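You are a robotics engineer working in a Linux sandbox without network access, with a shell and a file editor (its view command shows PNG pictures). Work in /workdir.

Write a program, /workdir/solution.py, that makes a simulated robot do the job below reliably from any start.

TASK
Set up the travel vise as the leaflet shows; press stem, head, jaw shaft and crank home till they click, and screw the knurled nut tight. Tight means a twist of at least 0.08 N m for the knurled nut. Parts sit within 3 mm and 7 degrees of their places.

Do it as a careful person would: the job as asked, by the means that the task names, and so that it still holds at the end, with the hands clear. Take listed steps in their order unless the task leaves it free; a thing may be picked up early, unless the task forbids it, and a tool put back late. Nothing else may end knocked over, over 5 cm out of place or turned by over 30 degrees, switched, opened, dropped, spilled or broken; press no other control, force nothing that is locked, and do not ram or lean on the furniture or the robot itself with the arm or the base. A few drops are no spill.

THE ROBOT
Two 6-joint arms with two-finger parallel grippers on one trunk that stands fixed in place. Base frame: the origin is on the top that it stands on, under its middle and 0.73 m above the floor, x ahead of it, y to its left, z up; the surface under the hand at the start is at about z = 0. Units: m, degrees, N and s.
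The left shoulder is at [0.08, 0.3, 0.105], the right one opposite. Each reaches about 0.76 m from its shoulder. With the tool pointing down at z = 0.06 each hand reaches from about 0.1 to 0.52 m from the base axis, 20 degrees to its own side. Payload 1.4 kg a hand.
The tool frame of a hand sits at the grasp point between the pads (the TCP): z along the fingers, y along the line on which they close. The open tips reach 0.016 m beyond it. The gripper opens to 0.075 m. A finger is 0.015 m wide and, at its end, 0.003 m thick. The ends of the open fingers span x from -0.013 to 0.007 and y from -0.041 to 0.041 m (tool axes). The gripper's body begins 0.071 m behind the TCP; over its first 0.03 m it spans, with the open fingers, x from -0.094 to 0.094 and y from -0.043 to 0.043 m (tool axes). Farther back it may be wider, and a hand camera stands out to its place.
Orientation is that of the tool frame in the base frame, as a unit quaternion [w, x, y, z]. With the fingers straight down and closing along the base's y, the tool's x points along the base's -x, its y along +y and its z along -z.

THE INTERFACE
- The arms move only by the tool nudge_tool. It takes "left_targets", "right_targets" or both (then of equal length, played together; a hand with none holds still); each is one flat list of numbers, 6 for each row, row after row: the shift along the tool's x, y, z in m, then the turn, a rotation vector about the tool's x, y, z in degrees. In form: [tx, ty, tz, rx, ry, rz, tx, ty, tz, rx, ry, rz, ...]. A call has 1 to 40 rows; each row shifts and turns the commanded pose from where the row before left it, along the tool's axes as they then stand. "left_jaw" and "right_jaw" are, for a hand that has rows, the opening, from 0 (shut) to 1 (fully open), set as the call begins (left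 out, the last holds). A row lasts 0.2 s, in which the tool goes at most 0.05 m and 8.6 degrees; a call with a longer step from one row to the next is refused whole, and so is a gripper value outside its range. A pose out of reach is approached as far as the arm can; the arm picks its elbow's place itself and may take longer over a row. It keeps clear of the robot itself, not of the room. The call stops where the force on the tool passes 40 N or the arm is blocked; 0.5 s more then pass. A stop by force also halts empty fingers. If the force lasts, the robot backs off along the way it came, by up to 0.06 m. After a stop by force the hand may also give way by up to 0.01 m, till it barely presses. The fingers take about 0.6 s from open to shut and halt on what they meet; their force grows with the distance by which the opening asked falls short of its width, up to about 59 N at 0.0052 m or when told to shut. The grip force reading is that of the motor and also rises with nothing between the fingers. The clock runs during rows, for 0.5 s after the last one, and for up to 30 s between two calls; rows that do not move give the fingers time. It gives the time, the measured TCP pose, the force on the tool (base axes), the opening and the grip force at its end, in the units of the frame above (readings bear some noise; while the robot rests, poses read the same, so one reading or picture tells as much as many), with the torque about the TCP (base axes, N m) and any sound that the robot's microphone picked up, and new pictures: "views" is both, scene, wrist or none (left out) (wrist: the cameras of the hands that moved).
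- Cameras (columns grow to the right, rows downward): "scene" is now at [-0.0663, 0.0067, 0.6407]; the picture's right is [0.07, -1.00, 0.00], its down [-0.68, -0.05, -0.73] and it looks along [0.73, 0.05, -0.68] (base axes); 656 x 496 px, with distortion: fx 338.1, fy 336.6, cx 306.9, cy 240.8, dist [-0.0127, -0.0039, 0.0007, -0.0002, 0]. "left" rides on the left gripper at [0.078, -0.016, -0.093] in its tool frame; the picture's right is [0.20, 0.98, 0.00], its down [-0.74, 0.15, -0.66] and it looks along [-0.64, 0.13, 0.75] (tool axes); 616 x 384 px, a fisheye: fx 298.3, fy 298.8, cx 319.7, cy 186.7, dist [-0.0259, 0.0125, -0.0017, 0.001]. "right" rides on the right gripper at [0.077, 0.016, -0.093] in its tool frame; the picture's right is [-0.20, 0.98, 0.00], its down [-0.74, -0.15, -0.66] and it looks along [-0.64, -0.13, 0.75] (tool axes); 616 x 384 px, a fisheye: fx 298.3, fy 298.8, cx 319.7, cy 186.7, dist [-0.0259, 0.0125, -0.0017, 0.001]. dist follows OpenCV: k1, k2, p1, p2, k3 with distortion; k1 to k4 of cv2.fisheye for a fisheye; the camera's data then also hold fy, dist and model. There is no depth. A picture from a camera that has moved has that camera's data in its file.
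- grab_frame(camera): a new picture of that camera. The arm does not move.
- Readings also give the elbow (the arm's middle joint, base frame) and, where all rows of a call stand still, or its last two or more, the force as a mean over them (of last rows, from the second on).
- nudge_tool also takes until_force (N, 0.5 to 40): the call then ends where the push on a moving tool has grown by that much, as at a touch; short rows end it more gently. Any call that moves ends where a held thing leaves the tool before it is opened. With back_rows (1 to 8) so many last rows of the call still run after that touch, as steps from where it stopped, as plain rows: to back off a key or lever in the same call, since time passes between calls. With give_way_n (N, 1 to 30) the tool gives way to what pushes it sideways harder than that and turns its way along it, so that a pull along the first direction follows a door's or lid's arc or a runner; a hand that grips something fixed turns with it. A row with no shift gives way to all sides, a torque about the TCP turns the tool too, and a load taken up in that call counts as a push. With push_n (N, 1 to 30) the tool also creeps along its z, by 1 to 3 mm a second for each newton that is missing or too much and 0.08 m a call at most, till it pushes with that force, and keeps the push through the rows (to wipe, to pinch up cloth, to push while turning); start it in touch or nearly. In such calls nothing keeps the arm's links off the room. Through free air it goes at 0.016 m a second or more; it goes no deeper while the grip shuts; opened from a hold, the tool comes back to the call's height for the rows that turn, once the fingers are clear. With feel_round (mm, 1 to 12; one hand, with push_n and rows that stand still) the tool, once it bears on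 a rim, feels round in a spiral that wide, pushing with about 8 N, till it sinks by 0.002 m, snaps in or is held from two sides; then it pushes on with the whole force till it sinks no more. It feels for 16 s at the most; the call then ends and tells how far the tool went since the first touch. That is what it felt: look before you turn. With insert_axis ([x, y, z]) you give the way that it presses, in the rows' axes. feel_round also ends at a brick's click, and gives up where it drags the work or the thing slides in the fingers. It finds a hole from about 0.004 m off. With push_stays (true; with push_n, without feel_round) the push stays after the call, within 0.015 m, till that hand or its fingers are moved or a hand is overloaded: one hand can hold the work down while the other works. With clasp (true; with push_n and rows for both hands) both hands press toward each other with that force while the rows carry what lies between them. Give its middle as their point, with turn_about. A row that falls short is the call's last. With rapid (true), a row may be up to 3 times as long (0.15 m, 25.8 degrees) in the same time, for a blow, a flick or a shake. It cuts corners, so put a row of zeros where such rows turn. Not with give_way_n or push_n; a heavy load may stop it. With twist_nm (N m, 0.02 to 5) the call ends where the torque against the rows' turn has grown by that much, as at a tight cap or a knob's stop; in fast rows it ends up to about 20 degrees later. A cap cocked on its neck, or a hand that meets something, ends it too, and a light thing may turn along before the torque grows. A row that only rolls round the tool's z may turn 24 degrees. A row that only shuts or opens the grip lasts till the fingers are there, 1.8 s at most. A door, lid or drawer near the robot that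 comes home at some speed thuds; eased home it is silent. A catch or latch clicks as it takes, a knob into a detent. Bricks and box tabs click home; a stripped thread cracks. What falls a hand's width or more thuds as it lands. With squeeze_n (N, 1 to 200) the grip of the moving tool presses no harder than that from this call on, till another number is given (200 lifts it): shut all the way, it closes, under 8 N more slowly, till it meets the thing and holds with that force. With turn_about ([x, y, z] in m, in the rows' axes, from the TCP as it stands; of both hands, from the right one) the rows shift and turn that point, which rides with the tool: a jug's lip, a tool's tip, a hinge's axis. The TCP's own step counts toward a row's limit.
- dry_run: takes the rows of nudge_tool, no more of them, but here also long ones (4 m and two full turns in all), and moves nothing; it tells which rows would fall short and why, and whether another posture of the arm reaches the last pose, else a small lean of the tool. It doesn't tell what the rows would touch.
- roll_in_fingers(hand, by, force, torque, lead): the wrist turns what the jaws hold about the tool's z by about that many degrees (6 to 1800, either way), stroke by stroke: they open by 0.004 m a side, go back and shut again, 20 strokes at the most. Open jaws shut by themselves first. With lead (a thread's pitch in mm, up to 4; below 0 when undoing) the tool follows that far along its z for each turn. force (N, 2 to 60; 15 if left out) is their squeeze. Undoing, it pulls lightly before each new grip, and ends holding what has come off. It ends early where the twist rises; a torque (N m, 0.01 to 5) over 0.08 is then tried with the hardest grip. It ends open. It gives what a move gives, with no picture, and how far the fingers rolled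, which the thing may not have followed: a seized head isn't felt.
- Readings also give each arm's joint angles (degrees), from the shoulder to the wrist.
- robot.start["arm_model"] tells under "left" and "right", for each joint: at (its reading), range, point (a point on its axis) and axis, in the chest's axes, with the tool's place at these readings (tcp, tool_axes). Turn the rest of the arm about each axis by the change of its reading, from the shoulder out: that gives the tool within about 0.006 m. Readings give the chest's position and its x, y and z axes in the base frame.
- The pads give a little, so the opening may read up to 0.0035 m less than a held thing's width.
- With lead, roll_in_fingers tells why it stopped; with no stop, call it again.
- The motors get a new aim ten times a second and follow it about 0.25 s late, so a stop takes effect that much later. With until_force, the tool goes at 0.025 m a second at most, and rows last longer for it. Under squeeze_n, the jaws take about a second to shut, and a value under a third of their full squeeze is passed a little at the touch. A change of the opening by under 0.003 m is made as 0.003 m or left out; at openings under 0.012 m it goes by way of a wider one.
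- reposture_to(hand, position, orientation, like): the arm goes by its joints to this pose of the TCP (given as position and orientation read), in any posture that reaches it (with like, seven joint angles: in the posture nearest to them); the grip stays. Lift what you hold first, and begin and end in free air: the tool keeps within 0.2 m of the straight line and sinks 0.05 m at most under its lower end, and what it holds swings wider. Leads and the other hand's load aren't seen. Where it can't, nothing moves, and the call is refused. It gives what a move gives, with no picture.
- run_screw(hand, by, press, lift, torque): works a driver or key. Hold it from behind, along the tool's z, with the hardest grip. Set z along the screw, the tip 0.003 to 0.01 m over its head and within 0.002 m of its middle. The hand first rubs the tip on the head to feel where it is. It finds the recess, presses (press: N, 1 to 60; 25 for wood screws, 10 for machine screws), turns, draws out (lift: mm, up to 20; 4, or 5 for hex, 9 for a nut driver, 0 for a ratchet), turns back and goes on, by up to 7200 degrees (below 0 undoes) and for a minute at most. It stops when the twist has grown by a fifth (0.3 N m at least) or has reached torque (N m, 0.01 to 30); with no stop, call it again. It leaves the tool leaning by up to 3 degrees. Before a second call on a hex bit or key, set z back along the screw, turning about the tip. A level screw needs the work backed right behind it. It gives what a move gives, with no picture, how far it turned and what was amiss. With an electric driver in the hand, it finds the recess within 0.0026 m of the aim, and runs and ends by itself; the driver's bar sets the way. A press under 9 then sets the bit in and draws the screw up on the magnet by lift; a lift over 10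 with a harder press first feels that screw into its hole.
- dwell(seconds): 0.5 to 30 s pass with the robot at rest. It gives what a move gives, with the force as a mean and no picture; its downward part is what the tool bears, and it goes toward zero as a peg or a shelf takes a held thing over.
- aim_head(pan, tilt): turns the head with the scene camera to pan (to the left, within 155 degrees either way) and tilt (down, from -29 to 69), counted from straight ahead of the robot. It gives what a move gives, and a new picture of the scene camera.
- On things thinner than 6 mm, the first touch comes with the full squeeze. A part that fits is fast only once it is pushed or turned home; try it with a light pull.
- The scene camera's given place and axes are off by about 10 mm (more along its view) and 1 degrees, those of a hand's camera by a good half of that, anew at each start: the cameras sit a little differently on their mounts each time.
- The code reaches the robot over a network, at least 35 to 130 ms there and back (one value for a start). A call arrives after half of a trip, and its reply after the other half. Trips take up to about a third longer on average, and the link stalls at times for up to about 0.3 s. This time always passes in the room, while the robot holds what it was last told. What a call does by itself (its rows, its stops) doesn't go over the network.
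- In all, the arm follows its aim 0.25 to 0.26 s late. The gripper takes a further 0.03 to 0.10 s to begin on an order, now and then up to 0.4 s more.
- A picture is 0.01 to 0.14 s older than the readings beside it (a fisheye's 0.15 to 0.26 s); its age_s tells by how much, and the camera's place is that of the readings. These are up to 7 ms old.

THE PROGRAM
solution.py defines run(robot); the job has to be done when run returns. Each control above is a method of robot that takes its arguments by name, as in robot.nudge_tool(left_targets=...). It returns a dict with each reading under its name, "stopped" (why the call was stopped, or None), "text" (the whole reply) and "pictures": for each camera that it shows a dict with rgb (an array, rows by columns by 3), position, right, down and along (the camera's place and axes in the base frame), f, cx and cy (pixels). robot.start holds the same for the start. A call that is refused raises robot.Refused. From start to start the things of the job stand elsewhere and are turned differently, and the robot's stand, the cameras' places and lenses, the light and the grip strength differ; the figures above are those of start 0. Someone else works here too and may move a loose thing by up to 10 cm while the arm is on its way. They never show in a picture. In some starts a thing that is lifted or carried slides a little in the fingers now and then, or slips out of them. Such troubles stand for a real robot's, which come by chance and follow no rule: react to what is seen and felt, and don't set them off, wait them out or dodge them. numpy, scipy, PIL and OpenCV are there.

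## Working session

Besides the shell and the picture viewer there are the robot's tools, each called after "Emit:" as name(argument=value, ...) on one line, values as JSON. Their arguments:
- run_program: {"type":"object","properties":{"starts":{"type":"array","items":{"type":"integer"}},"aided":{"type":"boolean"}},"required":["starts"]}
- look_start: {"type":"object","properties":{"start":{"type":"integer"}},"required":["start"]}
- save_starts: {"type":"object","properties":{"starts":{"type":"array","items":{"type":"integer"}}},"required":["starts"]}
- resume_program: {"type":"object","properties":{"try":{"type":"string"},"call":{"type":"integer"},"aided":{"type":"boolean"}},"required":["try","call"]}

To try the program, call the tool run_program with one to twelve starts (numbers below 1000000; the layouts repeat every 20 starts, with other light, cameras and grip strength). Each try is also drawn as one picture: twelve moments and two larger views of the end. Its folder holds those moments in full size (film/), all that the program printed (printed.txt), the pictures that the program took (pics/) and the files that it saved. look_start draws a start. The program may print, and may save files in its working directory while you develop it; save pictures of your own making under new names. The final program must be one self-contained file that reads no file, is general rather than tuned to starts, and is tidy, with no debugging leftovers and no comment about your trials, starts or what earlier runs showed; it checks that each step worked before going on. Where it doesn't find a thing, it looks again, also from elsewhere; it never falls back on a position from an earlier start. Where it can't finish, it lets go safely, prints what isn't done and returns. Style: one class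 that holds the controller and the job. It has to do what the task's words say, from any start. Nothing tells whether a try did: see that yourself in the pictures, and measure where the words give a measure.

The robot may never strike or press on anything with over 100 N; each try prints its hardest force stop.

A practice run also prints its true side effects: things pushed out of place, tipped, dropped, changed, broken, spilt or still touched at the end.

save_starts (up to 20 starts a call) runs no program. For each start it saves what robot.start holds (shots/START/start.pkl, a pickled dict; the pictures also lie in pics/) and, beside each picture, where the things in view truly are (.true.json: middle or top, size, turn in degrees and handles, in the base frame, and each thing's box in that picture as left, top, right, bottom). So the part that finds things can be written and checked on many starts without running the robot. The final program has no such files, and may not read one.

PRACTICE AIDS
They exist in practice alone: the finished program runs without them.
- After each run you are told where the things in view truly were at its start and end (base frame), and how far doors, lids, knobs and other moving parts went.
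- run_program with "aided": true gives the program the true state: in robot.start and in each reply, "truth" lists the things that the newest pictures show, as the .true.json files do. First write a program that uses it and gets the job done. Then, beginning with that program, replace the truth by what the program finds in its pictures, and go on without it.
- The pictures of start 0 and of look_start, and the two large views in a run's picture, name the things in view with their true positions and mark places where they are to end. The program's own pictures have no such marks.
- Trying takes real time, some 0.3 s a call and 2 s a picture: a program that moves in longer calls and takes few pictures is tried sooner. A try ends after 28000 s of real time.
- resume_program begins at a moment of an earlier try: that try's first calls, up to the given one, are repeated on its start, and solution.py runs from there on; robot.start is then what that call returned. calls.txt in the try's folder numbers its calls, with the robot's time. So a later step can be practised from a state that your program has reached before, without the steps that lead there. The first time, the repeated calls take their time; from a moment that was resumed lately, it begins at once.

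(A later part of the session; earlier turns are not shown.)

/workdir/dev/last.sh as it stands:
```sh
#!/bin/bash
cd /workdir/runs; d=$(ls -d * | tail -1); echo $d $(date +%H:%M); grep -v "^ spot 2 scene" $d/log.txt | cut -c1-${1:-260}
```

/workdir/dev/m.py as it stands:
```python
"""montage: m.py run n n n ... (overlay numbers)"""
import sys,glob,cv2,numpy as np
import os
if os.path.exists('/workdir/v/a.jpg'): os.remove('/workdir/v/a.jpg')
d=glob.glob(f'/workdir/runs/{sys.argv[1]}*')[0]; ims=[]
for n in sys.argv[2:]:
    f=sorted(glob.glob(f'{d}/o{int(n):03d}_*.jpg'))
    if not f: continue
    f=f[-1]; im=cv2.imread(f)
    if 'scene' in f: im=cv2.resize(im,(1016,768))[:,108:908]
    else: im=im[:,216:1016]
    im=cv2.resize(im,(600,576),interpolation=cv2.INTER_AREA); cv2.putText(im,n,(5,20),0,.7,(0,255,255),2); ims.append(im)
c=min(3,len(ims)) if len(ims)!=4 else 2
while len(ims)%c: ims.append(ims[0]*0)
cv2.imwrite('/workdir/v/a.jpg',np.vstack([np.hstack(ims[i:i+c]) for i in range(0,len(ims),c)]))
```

```bash
/workdir/dev/last.sh 200
```

```text
017_start0 23:53
 look 39 left    0.8s
 spot 39 left stem True stem 0.57/0.77 d12.9,4.7 at [482.6, 166.4, 60.0] yaw -90.8 0.2s
PLAN stem left grip 50 seat 3 cost 0.0 open 34 q [-21.0, 13.0, 107.0, 21.0, 77.0, -16.0] -> [-67.0, -5.0, 125.0, 23.0, 105.0, 18.0] [171.0, -39.0, 10.0] 0.0s
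 look 44 left stem 0.70/0.74 d3.5,1.3 MISS ['holder'] 0.8s
 look 47 left stem 0.65/0.73 d2.5,0.8 MISS ['holder'] 0.6s
 jaw 54 left 0 -> 8.9 59.3
 look 56 left stem 0.72/0.68 d2.3,1.9; hold 0.64/0.56 d0.9,1.1   0.8s
== checkpoint stemheld call 56 t 72.5 offs [[-0.7, 0.6, -0.1, 1.0, -2.7, -3.0], [-0.2, -0.1, 0.3, 0.6, 1.1, 0.2]]
 look 62 left stem 0.73/0.61 d0.2,0.4; pede 0.89/0.93 d7.7,3.1   0.8s
 look 64 left stem 0.73/0.61 d0.2,0.3; pede 0.89/0.93 d1.2,1.5   0.6s
  73 F0 cmd 20.5 at 23.0 side [-0.1, 0.2] rot [0.2, 0.0, -0.1] F [0.8, 0.7, 0.1]
  74 F1.2 cmd 20.5 at 22.8 side [-0.2, -0.0] rot [0.2, 0.0, -0.1] F [0.6, -0.3, 2.4]
  75 F2.4 cmd 20.5 at 22.6 side [0.1, -0.3] rot [0.1, -0.1, -0.1] F [-0.4, 0.4, 2.0]
  76 F3.5999999999999996 cmd 20.5 at 22.2 side [0.9, -0.1] rot [0.0, -0.2, -0.0] F [-0.8, 2.1, 3.5]
  77 F3.0999999999999996 cmd 19.7 at 22.3 side [0.4, 0.1] rot [0.1, -0.1, -0.1] F [-0.1, 0.3, 4.0]
  78 F4 cmd 19.7 at 22.1 side [1.3, 0.1] rot [0.1, -0.1, -0.1] F [1.1, 1.0, 6.0]
  79 F4 cmd 19.7 at 22.1 side [0.9, 0.0] rot [0.1, -0.1, -0.1] F [0.8, 1.5, 5.1]
  80 F4 cmd 19.7 at 22.1 side [0.9, 0.0] rot [0.1, -0.1, -0.1] F [-0.3, 0.7, 5.2]
  81 F4 cmd 19.7 at 22.2 side [-1.0, -1.3] rot [-0.1, 0.0, -2.4] F [-2.2, -0.4, 2.7]
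  82 F4 cmd 19.7 at 23.3 side [1.1, 1.5] rot [0.4, -0.2, 2.8] F [0.8, 1.3, 6.4]
  83 F4 cmd 19.7 at 22.8 side [1.7, 0.9] rot [0.4, 0.2, -2.8] F [0.7, -0.2, 4.8]
  84 F4 cmd 19.7 at 23.7 side [-0.5, 0.8] rot [0.3, -0.1, 3.1] F [-0.8, 1.6, 6.4]
  85 F4 cmd 19.7 at 23.5 side [2.5, 2.2] rot [0.8, 0.2, -3.2] F [0.6, 0.9, 5.3]
 look 86 left stem 0.72/0.60 d0.1,0.2; pede 0.89/0.93 d2.8,1.0   0.7s
 look 90 left stem 0.69/0.56 d0.4,0.2; pede 0.90/0.94 d3.6,0.9   0.7s
 look 94 left stem 0.69/0.55 d0.1,0.1; pede 0.90/0.93 d0.7,0.8   0.7s
  100 F0 cmd 20.2 at 22.9 side [-0.1, 2.2] rot [0.4, 0.1, -0.3] F [0.4, 1.4, 0.6]
  101 F1.2 cmd 20.2 at 22.7 side [-0.2, 2.0] rot [0.6, 0.1, -0.1] F [1.0, 0.0, 4.3]
  102 F2.4 cmd 20.2 at 22.5 side [0.1, 1.8] rot [0.5, 0.0, -0.3] F [-0.3, -0.5, 2.7]
  103 F3.5999999999999996 cmd 20.2 at 22.2 side [-0.5, 1.3] rot [0.5, 0.1, -0.1] F [0.1, -0.2, 5.2]
  104 F4 cmd 20.2 at 21.8 side [-2.1, 0.5] rot [0.4, 0.5, -2.3] F [-0.7, -1.4, 4.3]
  105 F3.5 cmd 19.3 at 22.2 side [0.1, 1.6] rot [0.4, -0.2, -0.4] F [-0.2, 1.7, 5.2]
  106 F4 cmd 19.3 at 22.2 side [0.2, 1.4] rot [0.6, -0.2, -0.4] F [0.0, 1.1, 6.3]
  107 F4 cmd 19.3 at 22.2 side [-0.0, 1.4] rot [0.6, -0.1, -0.3] F [-0.3, 0.2, 5.8]
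  108 F4 cmd 19.3 at 22.5 side [-0.0, 1.5] rot [0.8, -0.1, -0.2] F [0.5, 0.2, 6.4]
  109 F4 cmd 19.3 at 22.0 side [-2.3, 0.6] rot [0.4, 0.5, -2.5] F [-0.9, 0.3, 6.7]
  110 F4 cmd 19.3 at 23.1 side [0.2, 2.5] rot [1.0, 0.1, 2.6] F [0.2, 2.2, 7.0]
  111 F4 cmd 19.3 at 22.6 side [-0.1, 1.4] rot [0.6, 0.3, -3.2] F [-0.2, 1.4, 5.3]
  112 F4 cmd 19.3 at 23.0 side [-1.3, 1.6] rot [0.4, 0.2, 3.2] F [-0.1, 0.7, 8.1]
  113 F4 cmd 19.3 at 22.9 side [1.0, 2.7] rot [0.7, 0.1, -3.3] F [0.4, 1.4, 4.9]
 look 114 left stem 0.71/0.58 d0.0,0.1; pede 0.90/0.94 d2.3,0.7   0.7s
 look 122 left stem 0.76/0.59 d0.5,0.1; pede 0.90/0.94 d2.7,0.7   0.8s
 look 129 left stem 0.73/0.56 d0.1,0.1; pede 0.89/0.92 d0.4,0.5   0.7s
  137 F0 cmd 20.4 at 21.4 side [-1.1, -0.8] rot [-0.2, -0.2, 0.1] F [-0.7, 0.5, 0.2]
  138 F0 cmd 18.9 at 21.6 side [-0.3, -0.1] rot [0.0, -0.2, 0.1] F [1.0, -0.8, 0.5]
  139 F1.2 cmd 18.9 at 18.0 side [0.2, -0.6] rot [-0.2, -0.3, -0.1] F [1.1, -0.9, 0.8]
  140 F0.7 cmd 15.5 at 15.3 side [0.6, -0.3] rot [-0.2, -0.4, -0.2] F [-0.9, -1.8, 0.6]
 look 141 left stem 0.70/0.56 d0.1,0.1; pede 0.86/0.92 d0.7,0.4   0.7s
  142 F0 cmd 10.3 at 11.3 side [0.4, 0.2] rot [-0.2, -0.4, 0.0] F [0.7, 0.7, 0.3]
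  143 F0 cmd 6.3 at 10.3 side [-0.2, -0.1] rot [-0.1, -0.4, 0.2] F [0.2, 1.7, 2.4]
  144 F0 cmd 5.3 at 10.2 side [0.1, -0.1] rot [-0.1, -0.4, 0.2] F [0.8, 0.4, 2.8]
  145 F1.2 cmd 5.3 at 9.9 side [0.5, 0.0] rot [0.2, -0.1, 0.1] F [1.3, -0.1, 3.8]
  146 F2.4 cmd 5.3 at 9.6 side [0.3, -0.2] rot [0.2, -0.3, 0.1] F [-0.6, 0.9, 3.1]
  147 F3.5999999999999996 cmd 5.3 at 9.4 side [1.0, -0.1] rot [0.1, -0.2, 0.1] F [0.1, 0.4, 4.3]
  148 F3.0999999999999996 cmd 4.4 at 9.4 side [0.7, 0.1] rot [0.2, -0.1, 0.1] F [-0.1, 0.7, 5.6]
  149 F4.3 cmd 4.4 at 9.1 side [1.0, 0.0] rot [0.3, -0.2, -0.1] F [-1.2, 2.1, 6.8]
  150 F5.5 cmd 4.4 at 8.8 side [1.0, -0.6] rot [0.2, -0.1, 0.2] F [0.4, 0.5, 7.5]
  151 F6.7 cmd 4.4 at 8.7 side [0.8, -0.9] rot [0.3, -0.2, 0.3] F [0.0, -0.4, 10.6]
  152 F7.9 cmd 4.4 at 7.9 side [0.2, -1.1] rot [0.1, -0.4, -1.3] F [-2.5, 0.3, 8.5]
  153 F7.4 cmd 2.9 at 7.8 side [1.6, 0.1] rot [0.2, -0.5, -0.4] F [0.8, 0.3, 8.9]
  154 F8.6 cmd 2.9 at 6.7 side [1.6, -0.0] rot [0.1, -0.2, -0.3] F [0.0, 0.0, 10.0]
  155 F8.1 cmd 1.7 at 6.6 side [1.5, 0.1] rot [0.2, -0.1, -0.3] F [0.1, 0.0, 10.2]
  156 F9 cmd 1.7 at 6.3 side [1.7, -0.0] rot [0.3, -0.2, -0.3] F [-0.4, -0.3, 9.9]
  157 F9 cmd 1.7 at 6.3 side [2.0, 0.1] rot [0.3, -0.2, -0.3] F [0.0, -0.5, 10.1]
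  158 F9 cmd 1.7 at 6.2 side [2.0, 0.1] rot [0.3, -0.2, -0.3] F [0.1, -0.2, 10.0]
  159 F9 cmd 1.7 at 5.5 side [0.3, -1.2] rot [0.3, -0.2, -1.3] F [-1.7, -0.8, 10.7]
  160 F8.5 cmd 0.5 at 4.3 side [2.0, 0.6] rot [0.2, -0.5, -0.5] F [0.2, -0.5, 9.1]
   # 161 nudge_tool None heard: snap
  161 F8.0 cmd -0.7 at 0.3 side [0.7, 0.7] rot [-0.0, -0.2, -0.1] F [0.4, -1.6, 10.0]
  162 F7.5 cmd -4.7 at 0.0 side [1.0, 1.2] rot [0.2, -0.3, 0.1] F [-0.5, 0.9, 11.9]
  163 F8.7 cmd -4.7 at -0.1 side [0.6, 1.1] rot [0.4, -0.3, 0.2] F [-0.6, 2.5, 11.5]
  164 F9 cmd -4.7 at -0.3 side [1.0, 1.1] rot [0.4, -0.2, 0.1] F [-0.7, 0.9, 12.6]
  165 F8 cmd 0.0 at 0.0 side [0.1, 1.7] rot [0.2, -0.4, 0.1] F [0.1, -0.3, 6.8]
 jaw 168 left 15 -> 15.1 0.0
 jaw 169 left 25 -> 25.1 0.1
 look 171 left stem 0.67/0.62 d3.9,2.5; pede 0.84/0.93 d1.7,0.4   0.7s
  171 left True cmd 0.0 at 2.1 side [-0.0, 0.1] rot [1.7, -0.1, 1.0] F None
== checkpoint stem call 171 t 178.9 offs [[-0.8, 0.6, 0.1, 1.6, -3.4, -2.4], [0.1, -0.0, 0.2, 0.8, 1.0, -0.7]]
 look 173 left    0.6s
 spot 173 left sleeve True slee 0.79/0.89 d3.7,12.0 at [462.4, 82.2, 18.0] yaw 66.4 0.1s
PLAN sleeve left grip 771 seat 1 cost 0.3 open 46 q [-26.0, 27.0, 95.0, 31.0, 104.0, 25.0] -> [-66.0, 8.0, 112.0, 41.0, 114.0, 49.0] [169.0, -38.0, 32.0] 0.1s
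 look 177 left slee 0.87/0.91 d4.5,0.7 MISS ['holder'] 0.7s
 look 179 left slee 0.84/0.90 d4.3,1.0; hold 0.65/0.50 d3.2,1.0   0.6s
 jaw 183 left 0 -> 20.8 59.2
 look 185 left slee 0.79/0.91 d1.3,0.7; hold 0.65/0.55 d2.7,0.4   0.7s
== checkpoint sleeveheld call 185 t 196.6 offs [[-0.5, 0.6, 0.2, 1.6, -2.6, -1.9], [0.2, -0.1, 0.2, 0.8, 1.0, -0.5]]
 look 193 left slee 0.69/0.90 d0.7,0.8; pede 0.88/0.65 d2.0,0.5; stem 0.75/0.63 d1.4,1.4   0.9s
 look 199 left slee 0.71/0.89 d0.6,0.7; pede 0.90/0.70 d1.4,0.5; stem 0.80/0.61 d0.5,0.6   0.8s
  210 F0 cmd 87.7 at 89.4 side [0.8, 0.5] rot [0.1, -0.1, 0.2] F [0.3, -0.2, 0.4]
  211 F1.2 cmd 87.7 at 88.6 side [1.1, 1.2] rot [-0.1, -0.1, -0.1] F [0.1, -0.6, 1.3]
  212 F0.7 cmd 86.1 at 85.5 side [0.7, 1.5] rot [0.1, -0.1, 0.1] F [1.0, -0.1, -0.5]
  213 F0.19999999999999996 cmd 83.0 at 84.2 side [0.6, 1.3] rot [0.1, -0.1, 0.1] F [0.1, 0.5, 0.2]
 look 214 left slee 0.69/0.87 d0.6,0.6; pede 0.90/0.72 d1.1,0.5; stem 0.75/0.58 d0.5,0.2   0.8s
  215 F0 cmd 79.2 at 80.7 side [1.0, 0.6] rot [-0.1, -0.1, 0.0] F [0.8, -0.7, -0.4]
  216 F0 cmd 75.7 at 76.3 side [1.2, 0.5] rot [-0.0, -0.1, 0.1] F [-1.4, 1.2, -1.8]
  217 F0 cmd 71.3 at 72.5 side [1.0, 0.7] rot [-0.0, -0.1, 0.1] F [0.5, -0.3, 0.6]
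  218 F0 cmd 67.5 at 69.2 side [0.6, 0.4] rot [0.1, -0.0, 0.1] F [1.7, -0.8, 0.3]
  219 F0 cmd 64.2 at 66.1 side [0.2, 0.3] rot [0.1, 0.0, 0.2] F [1.1, -0.1, 0.1]
  220 F0 cmd 61.1 at 62.8 side [0.6, 0.5] rot [0.1, 0.0, 0.2] F [1.1, -0.7, 1.3]
  221 F0 cmd 57.8 at 59.7 side [0.6, 0.4] rot [0.2, 0.1, 0.2] F [1.1, 0.2, 0.7]
  222 F0 cmd 54.7 at 55.5 side [0.8, 0.4] rot [0.1, -0.0, 0.2] F [0.4, -0.2, -0.3]
  223 F0 cmd 50.5 at 51.3 side [1.1, 0.8] rot [0.1, -0.1, 0.1] F [0.0, -0.3, -1.1]
  224 F0 cmd 46.3 at 45.4 side [0.5, 0.8] rot [-0.1, -0.1, 0.0] F [0.1, -0.7, -1.3]
  225 F0 cmd 40.4 at 41.2 side [1.1, 0.7] rot [-0.1, -0.3, 0.1] F [1.4, -2.0, 0.8]
  226 F0 cmd 36.2 at 38.4 side [0.8, 0.5] rot [-0.3, -0.2, -0.0] F [-0.3, -0.1, 0.6]
  227 F0 cmd 33.4 at 35.4 side [1.3, 0.8] rot [-0.3, -0.2, 0.1] F [-1.3, 2.3, -2.5]
  228 F0 cmd 30.4 at 33.4 side [1.0, 0.6] rot [-0.2, -0.3, 0.1] F [0.5, 0.2, -0.5]
  229 F0 cmd 28.4 at 31.4 side [1.3, 0.7] rot [-0.4, -0.3, 0.0] F [-0.1, 1.3, 1.5]
  230 F0 cmd 26.4 at 29.2 side [1.0, 0.9] rot [-0.2, -0.2, 0.1] F [1.5, 1.4, -0.6]
  231 F0 cmd 24.2 at 27.5 side [1.4, 0.9] rot [-0.3, -0.2, 0.1] F [1.3, -0.2, 0.3]
  232 F0 cmd 22.5 at 25.0 side [0.9, 0.8] rot [-0.3, -0.2, -0.0] F [-0.1, 0.1, -0.5]
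  233 F0 cmd 20.0 at 22.6 side [1.4, 1.0] rot [-0.2, -0.3, 0.1] F [0.3, -0.6, 0.4]
  234 F0 cmd 17.6 at 19.5 side [1.3, 0.9] rot [-0.3, -0.2, 0.1] F [-0.4, 0.1, -0.5]
  235 F0 cmd 14.5 at 16.2 side [1.0, 1.0] rot [-0.2, -0.2, 0.1] F [0.6, 0.1, -0.6]
  236 F0 cmd 11.2 at 13.8 side [1.2, 1.0] rot [-0.3, -0.2, 0.1] F [-0.3, -0.7, 0.2]
  237 F0 cmd 8.8 at 11.7 side [1.4, 0.8] rot [-0.2, -0.2, 0.1] F [-0.5, 0.3, -0.3]
  238 F0 cmd 6.7 at 9.7 side [0.7, 0.7] rot [-0.3, -0.2, -0.0] F [-0.2, 0.2, 0.0]
  239 F0 cmd 4.7 at 7.6 side [1.2, 0.9] rot [-0.3, -0.2, 0.1] F [0.0, 1.4, 0.2]
  240 F0 cmd 2.6 at 5.5 side [0.8, 0.9] rot [-0.2, -0.2, 0.1] F [0.6, 0.9, 1.0]
  241 F0 cmd 0.5 at 1.9 side [0.8, 1.1] rot [0.1, -0.2, -0.0] F [-0.3, 0.2, 0.0]
  242 F0 cmd -3.1 at 0.8 side [0.7, 1.0] rot [-0.1, -0.1, 0.0] F [0.3, 0.5, 3.2]
  243 F0 cmd -4.2 at 0.7 side [0.6, 0.9] rot [-0.2, 0.1, 0.0] F [-0.7, 1.3, 3.9]
  244 F1.2 cmd -4.2 at 0.3 side [1.1, 1.2] rot [-0.6, 0.1, 0.1] F [-1.7, 3.3, 3.4]
  245 F2.4 cmd -4.2 at 0.3 side [1.2, 1.3] rot [-0.6, 0.1, 0.1] F [0.0, -0.2, 4.7]
 jaw 247 left 27 -> 26.7 0.1
 jaw 248 left 37 -> 36.7 0.1
 look 250 left slee 0.73/0.85 d1.7,1.1; pede 0.69/0.85 d1.3,0.7; stem 0.73/0.60 d0.9,0.5   0.7s
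  250 left True cmd 0.0 at 0.3 side [0.5, -0.1] rot [0.3, 0.6, -0.9] F None
== checkpoint sleeve call 250 t 258.2 offs [[-0.5, 0.5, 0.2, 1.7, -2.6, -1.8], [0.2, -0.1, 0.2, 0.8, 1.0, -0.5]]
 look 252 left    0.6s
 spot 252 left rest True rest 0.89/0.96 d3.5,0.6 at [286.0, 138.0, 22.0] yaw 70.5 0.2s
PLAN rest left grip 17 seat 0 cost 1.1 open 46 q [-45.0, 11.0, 116.0, 57.0, 81.0, -116.0] -> [-72.0, 18.0, 91.0, 61.0, 93.0, 16.0] [170.0, -38.0, 68.0] 0.0s
 look 256 left rest 0.72/0.88 d3.7,1.0   0.8s
 settle 256 259 [-0.2, -0.1, -0.0, 0.6, 0.5, 2.0]
 look 260 left rest 0.77/0.90 d1.1,0.8   0.6s
 jaw 264 left 0 -> 21.3 58.2
 look 266 left rest 0.73/0.90 d0.3,1.1   0.7s
== checkpoint restheld call 266 t 279.4 offs [[-0.5, 0.6, -0.1, 1.9, -2.8, -1.9], [0.2, -0.0, 0.2, 0.8, 1.0, -0.5]]
 look 275 left rest 0.65/0.84 d0.2,0.8; pede 0.83/0.78 d1.9,0.4; slee 0.66/0.84 d0.8,1.8 MISS ['stem'] 0.8s
 look 279 left rest 0.67/0.83 d0.3,0.7; pede 0.82/0.76 d1.5,0.4; stem 0.68/0.51 d1.2,0.7; slee 0.60/0.79 d0.5,1.1   0.7s
  290 F0 cmd 50.8 at 50.8 side [-0.2, 1.1] rot [0.1, -0.1, 0.1] F [-0.4, -1.2, 0.6]
  291 F0 cmd 48.3 at 49.1 side [-0.2, 0.1] rot [0.0, 0.0, -0.0] F [-0.3, -1.4, -0.3]
  292 F0 cmd 46.6 at 45.7 side [-0.1, 0.0] rot [0.1, 0.1, 0.1] F [-0.8, -0.5, 0.1]
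 look 293 left rest 0.71/0.85 d0.2,0.4; pede 0.82/0.78 d0.7,0.3; slee 0.64/0.83 d0.2,0.8   0.7s
  294 F0 cmd 40.6 at 40.9 side [0.1, -0.3] rot [0.1, 0.2, 0.1] F [0.2, -0.9, -0.2]
  295 F0 cmd 35.9 at 34.6 side [-0.4, -0.1] rot [0.1, 0.3, 0.1] F [0.5, -0.7, 0.3]
  296 F0 cmd 29.6 at 27.5 side [-0.1, 0.1] rot [0.2, 0.2, 0.1] F [1.5, -1.1, 1.2]
  297 F0 cmd 22.5 at 20.4 side [0.1, -0.2] rot [0.3, 0.1, 0.1] F [0.6, -0.5, -0.5]
  298 F0 cmd 15.4 at 14.0 side [-0.2, -0.2] rot [0.3, -0.1, 0.2] F [1.2, -1.4, 0.4]
  299 F0 cmd 9.0 at 8.6 side [-0.4, -0.4] rot [0.3, -0.1, 0.1] F [2.0, -2.2, 0.3]
  300 F0 cmd 3.6 at 4.6 side [-0.6, 0.5] rot [0.3, -0.1, 0.2] F [0.1, -0.8, 0.8]
  301 F0 cmd -0.4 at 1.6 side [-0.7, 0.7] rot [0.3, -0.1, 0.2] F [0.8, -0.2, -0.6]
  302 F0 cmd -3.4 at 0.8 side [-0.4, 0.5] rot [0.3, -0.3, 0.2] F [0.0, -0.3, 3.5]
  303 F0 cmd -4.2 at 0.5 side [-0.3, 0.0] rot [0.3, -0.3, 0.0] F [1.0, -1.1, 4.9]
  304 F1.2 cmd -4.2 at 0.6 side [-0.4, 0.2] rot [0.5, -0.6, 0.2] F [0.9, -1.2, 5.4]
  305 F2.4 cmd -4.2 at 0.4 side [-0.5, 0.4] rot [0.3, -0.6, 0.2] F [0.7, -0.3, 4.6]
 jaw 307 left 27 -> 27.3 0.1
 jaw 308 left 37 -> 37.3 0.1
 look 310 left rest 0.65/0.81 d1.8,0.8; pede 0.78/0.83 d0.1,0.3; stem 0.68/0.54 d0.8,0.8; slee 0.73/0.84 d0.7,0.6   0.7s
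  310 left True cmd 0.0 at -0.4 side [0.4, 0.5] rot [-0.6, 0.7, 0.2] F None
== checkpoint rest call 310 t 326.4 offs [[-0.5, 0.5, 0.0, 1.9, -2.8, -1.9], [0.2, -0.0, 0.2, 0.8, 1.0, -0.5]]
 look 312 right    0.6s
 spot 312 right screen False None at [448.0, -226.3, 32.6] yaw 128.4 0.2s
 spot 315 scene screen False None  0.0s
 spot 316 scene screen False None  0.0s
 look 318 left pede 0.88/0.90 d3.1,0.4; rest 0.66/0.78 d0.6,0.6; stem 0.62/0.58 d1.0,0.9; slee 0.85/0.88 d0.4,0.2   0.7s
 spot 318 left screen True scre 0.62/0.76 d4.0,1.7 at [442.2, -229.7, 32.6] yaw 128.6 0.2s
 look 320 right    0.7s
 spot 320 right screen False None at [442.2, -229.7, 32.6] yaw 128.6 0.2s
 look 322 right rest 0.71/0.84 d5.2,2.0; slee 0.76/0.82 d1.6,0.5   0.7s
 spot 322 right screen False None  0.0s
 look 324 left    0.7s
 spot 324 left screen True scre 0.56/0.70 d5.1,1.7 at [443.9, -224.2, 32.6] yaw 128.7 0.2s
 look 326 right    0.8s
 spot 326 right screen False None at [443.9, -224.2, 32.6] yaw 128.7 0.2s
 look 328 right    0.6s
 spot 328 right screen True scre 0.58/0.77 d2.1,1.3 at [439.2, -232.5, 32.6] yaw 130.2 0.2s
 look 330 right    0.6s
 spot 330 right screen False None at [439.2, -232.5, 32.6] yaw 130.2 0.2s
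 look 334 right    0.9s
 spot 334 right screen False None  0.0s
 look 337 left    0.7s
 spot 337 left screen False None  0.2s
 look 339 right    0.7s
 spot 339 right screen False None  0.2s
 look 341 left    0.6s
 spot 341 left screen True scre 0.69/0.80 d2.7,1.5 at [441.4, -218.6, 32.6] yaw 129.2 0.2s
 look 343 right    0.6s
 spot 343 right screen False None at [441.4, -218.6, 32.6] yaw 129.2 0.2s
 look 345 right    0.7s
 spot 345 right screen True scre 0.58/0.78 d2.4,0.7 at [437.6, -236.4, 32.6] yaw 130.6 0.2s
 look 347 right    0.6s
 spot 347 right screen False None at [437.6, -236.4, 32.6] yaw 130.6 0.2s
 look 349 left    0.6s
 spot 349 left screen False None  0.0s
 look 352 left hold 0.61/0.54 d2.7,0.6   0.7s
 spot 352 left screen False None  0.0s
 look 354 right    0.6s
 spot 354 right screen False None  0.2s
 look 356 left hold 0.66/0.80 d1.8,0.2   0.6s
 spot 356 left screen False None  0.0s
 look 358 right    0.6s
 spot 358 right screen False None  0.0s
 look 360 left    0.7s
 spot 360 left screen False None  0.0s
Traceback (most recent call last):
  File "solution.py", line 7, in run
    m=j.fetch(name); fit=FITS[name]; seat=fit.seats[m.seat]; j.seat=seat; j.save(name+'held')
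  File "/tmp/src_2785718466.py", line 1539, in fetch
    self.find(name)
    ~~~~~~~~~^^^^^^
  File "/tmp/src_2785718466.py", line 1463, in find
    raise RuntimeError(f'the {name} was not found')
RuntimeError: the screen was not found
```

```bash
cd /workdir; python dev/m.py 017 64 129 141 171 199 312
```

```text
(no output)
```

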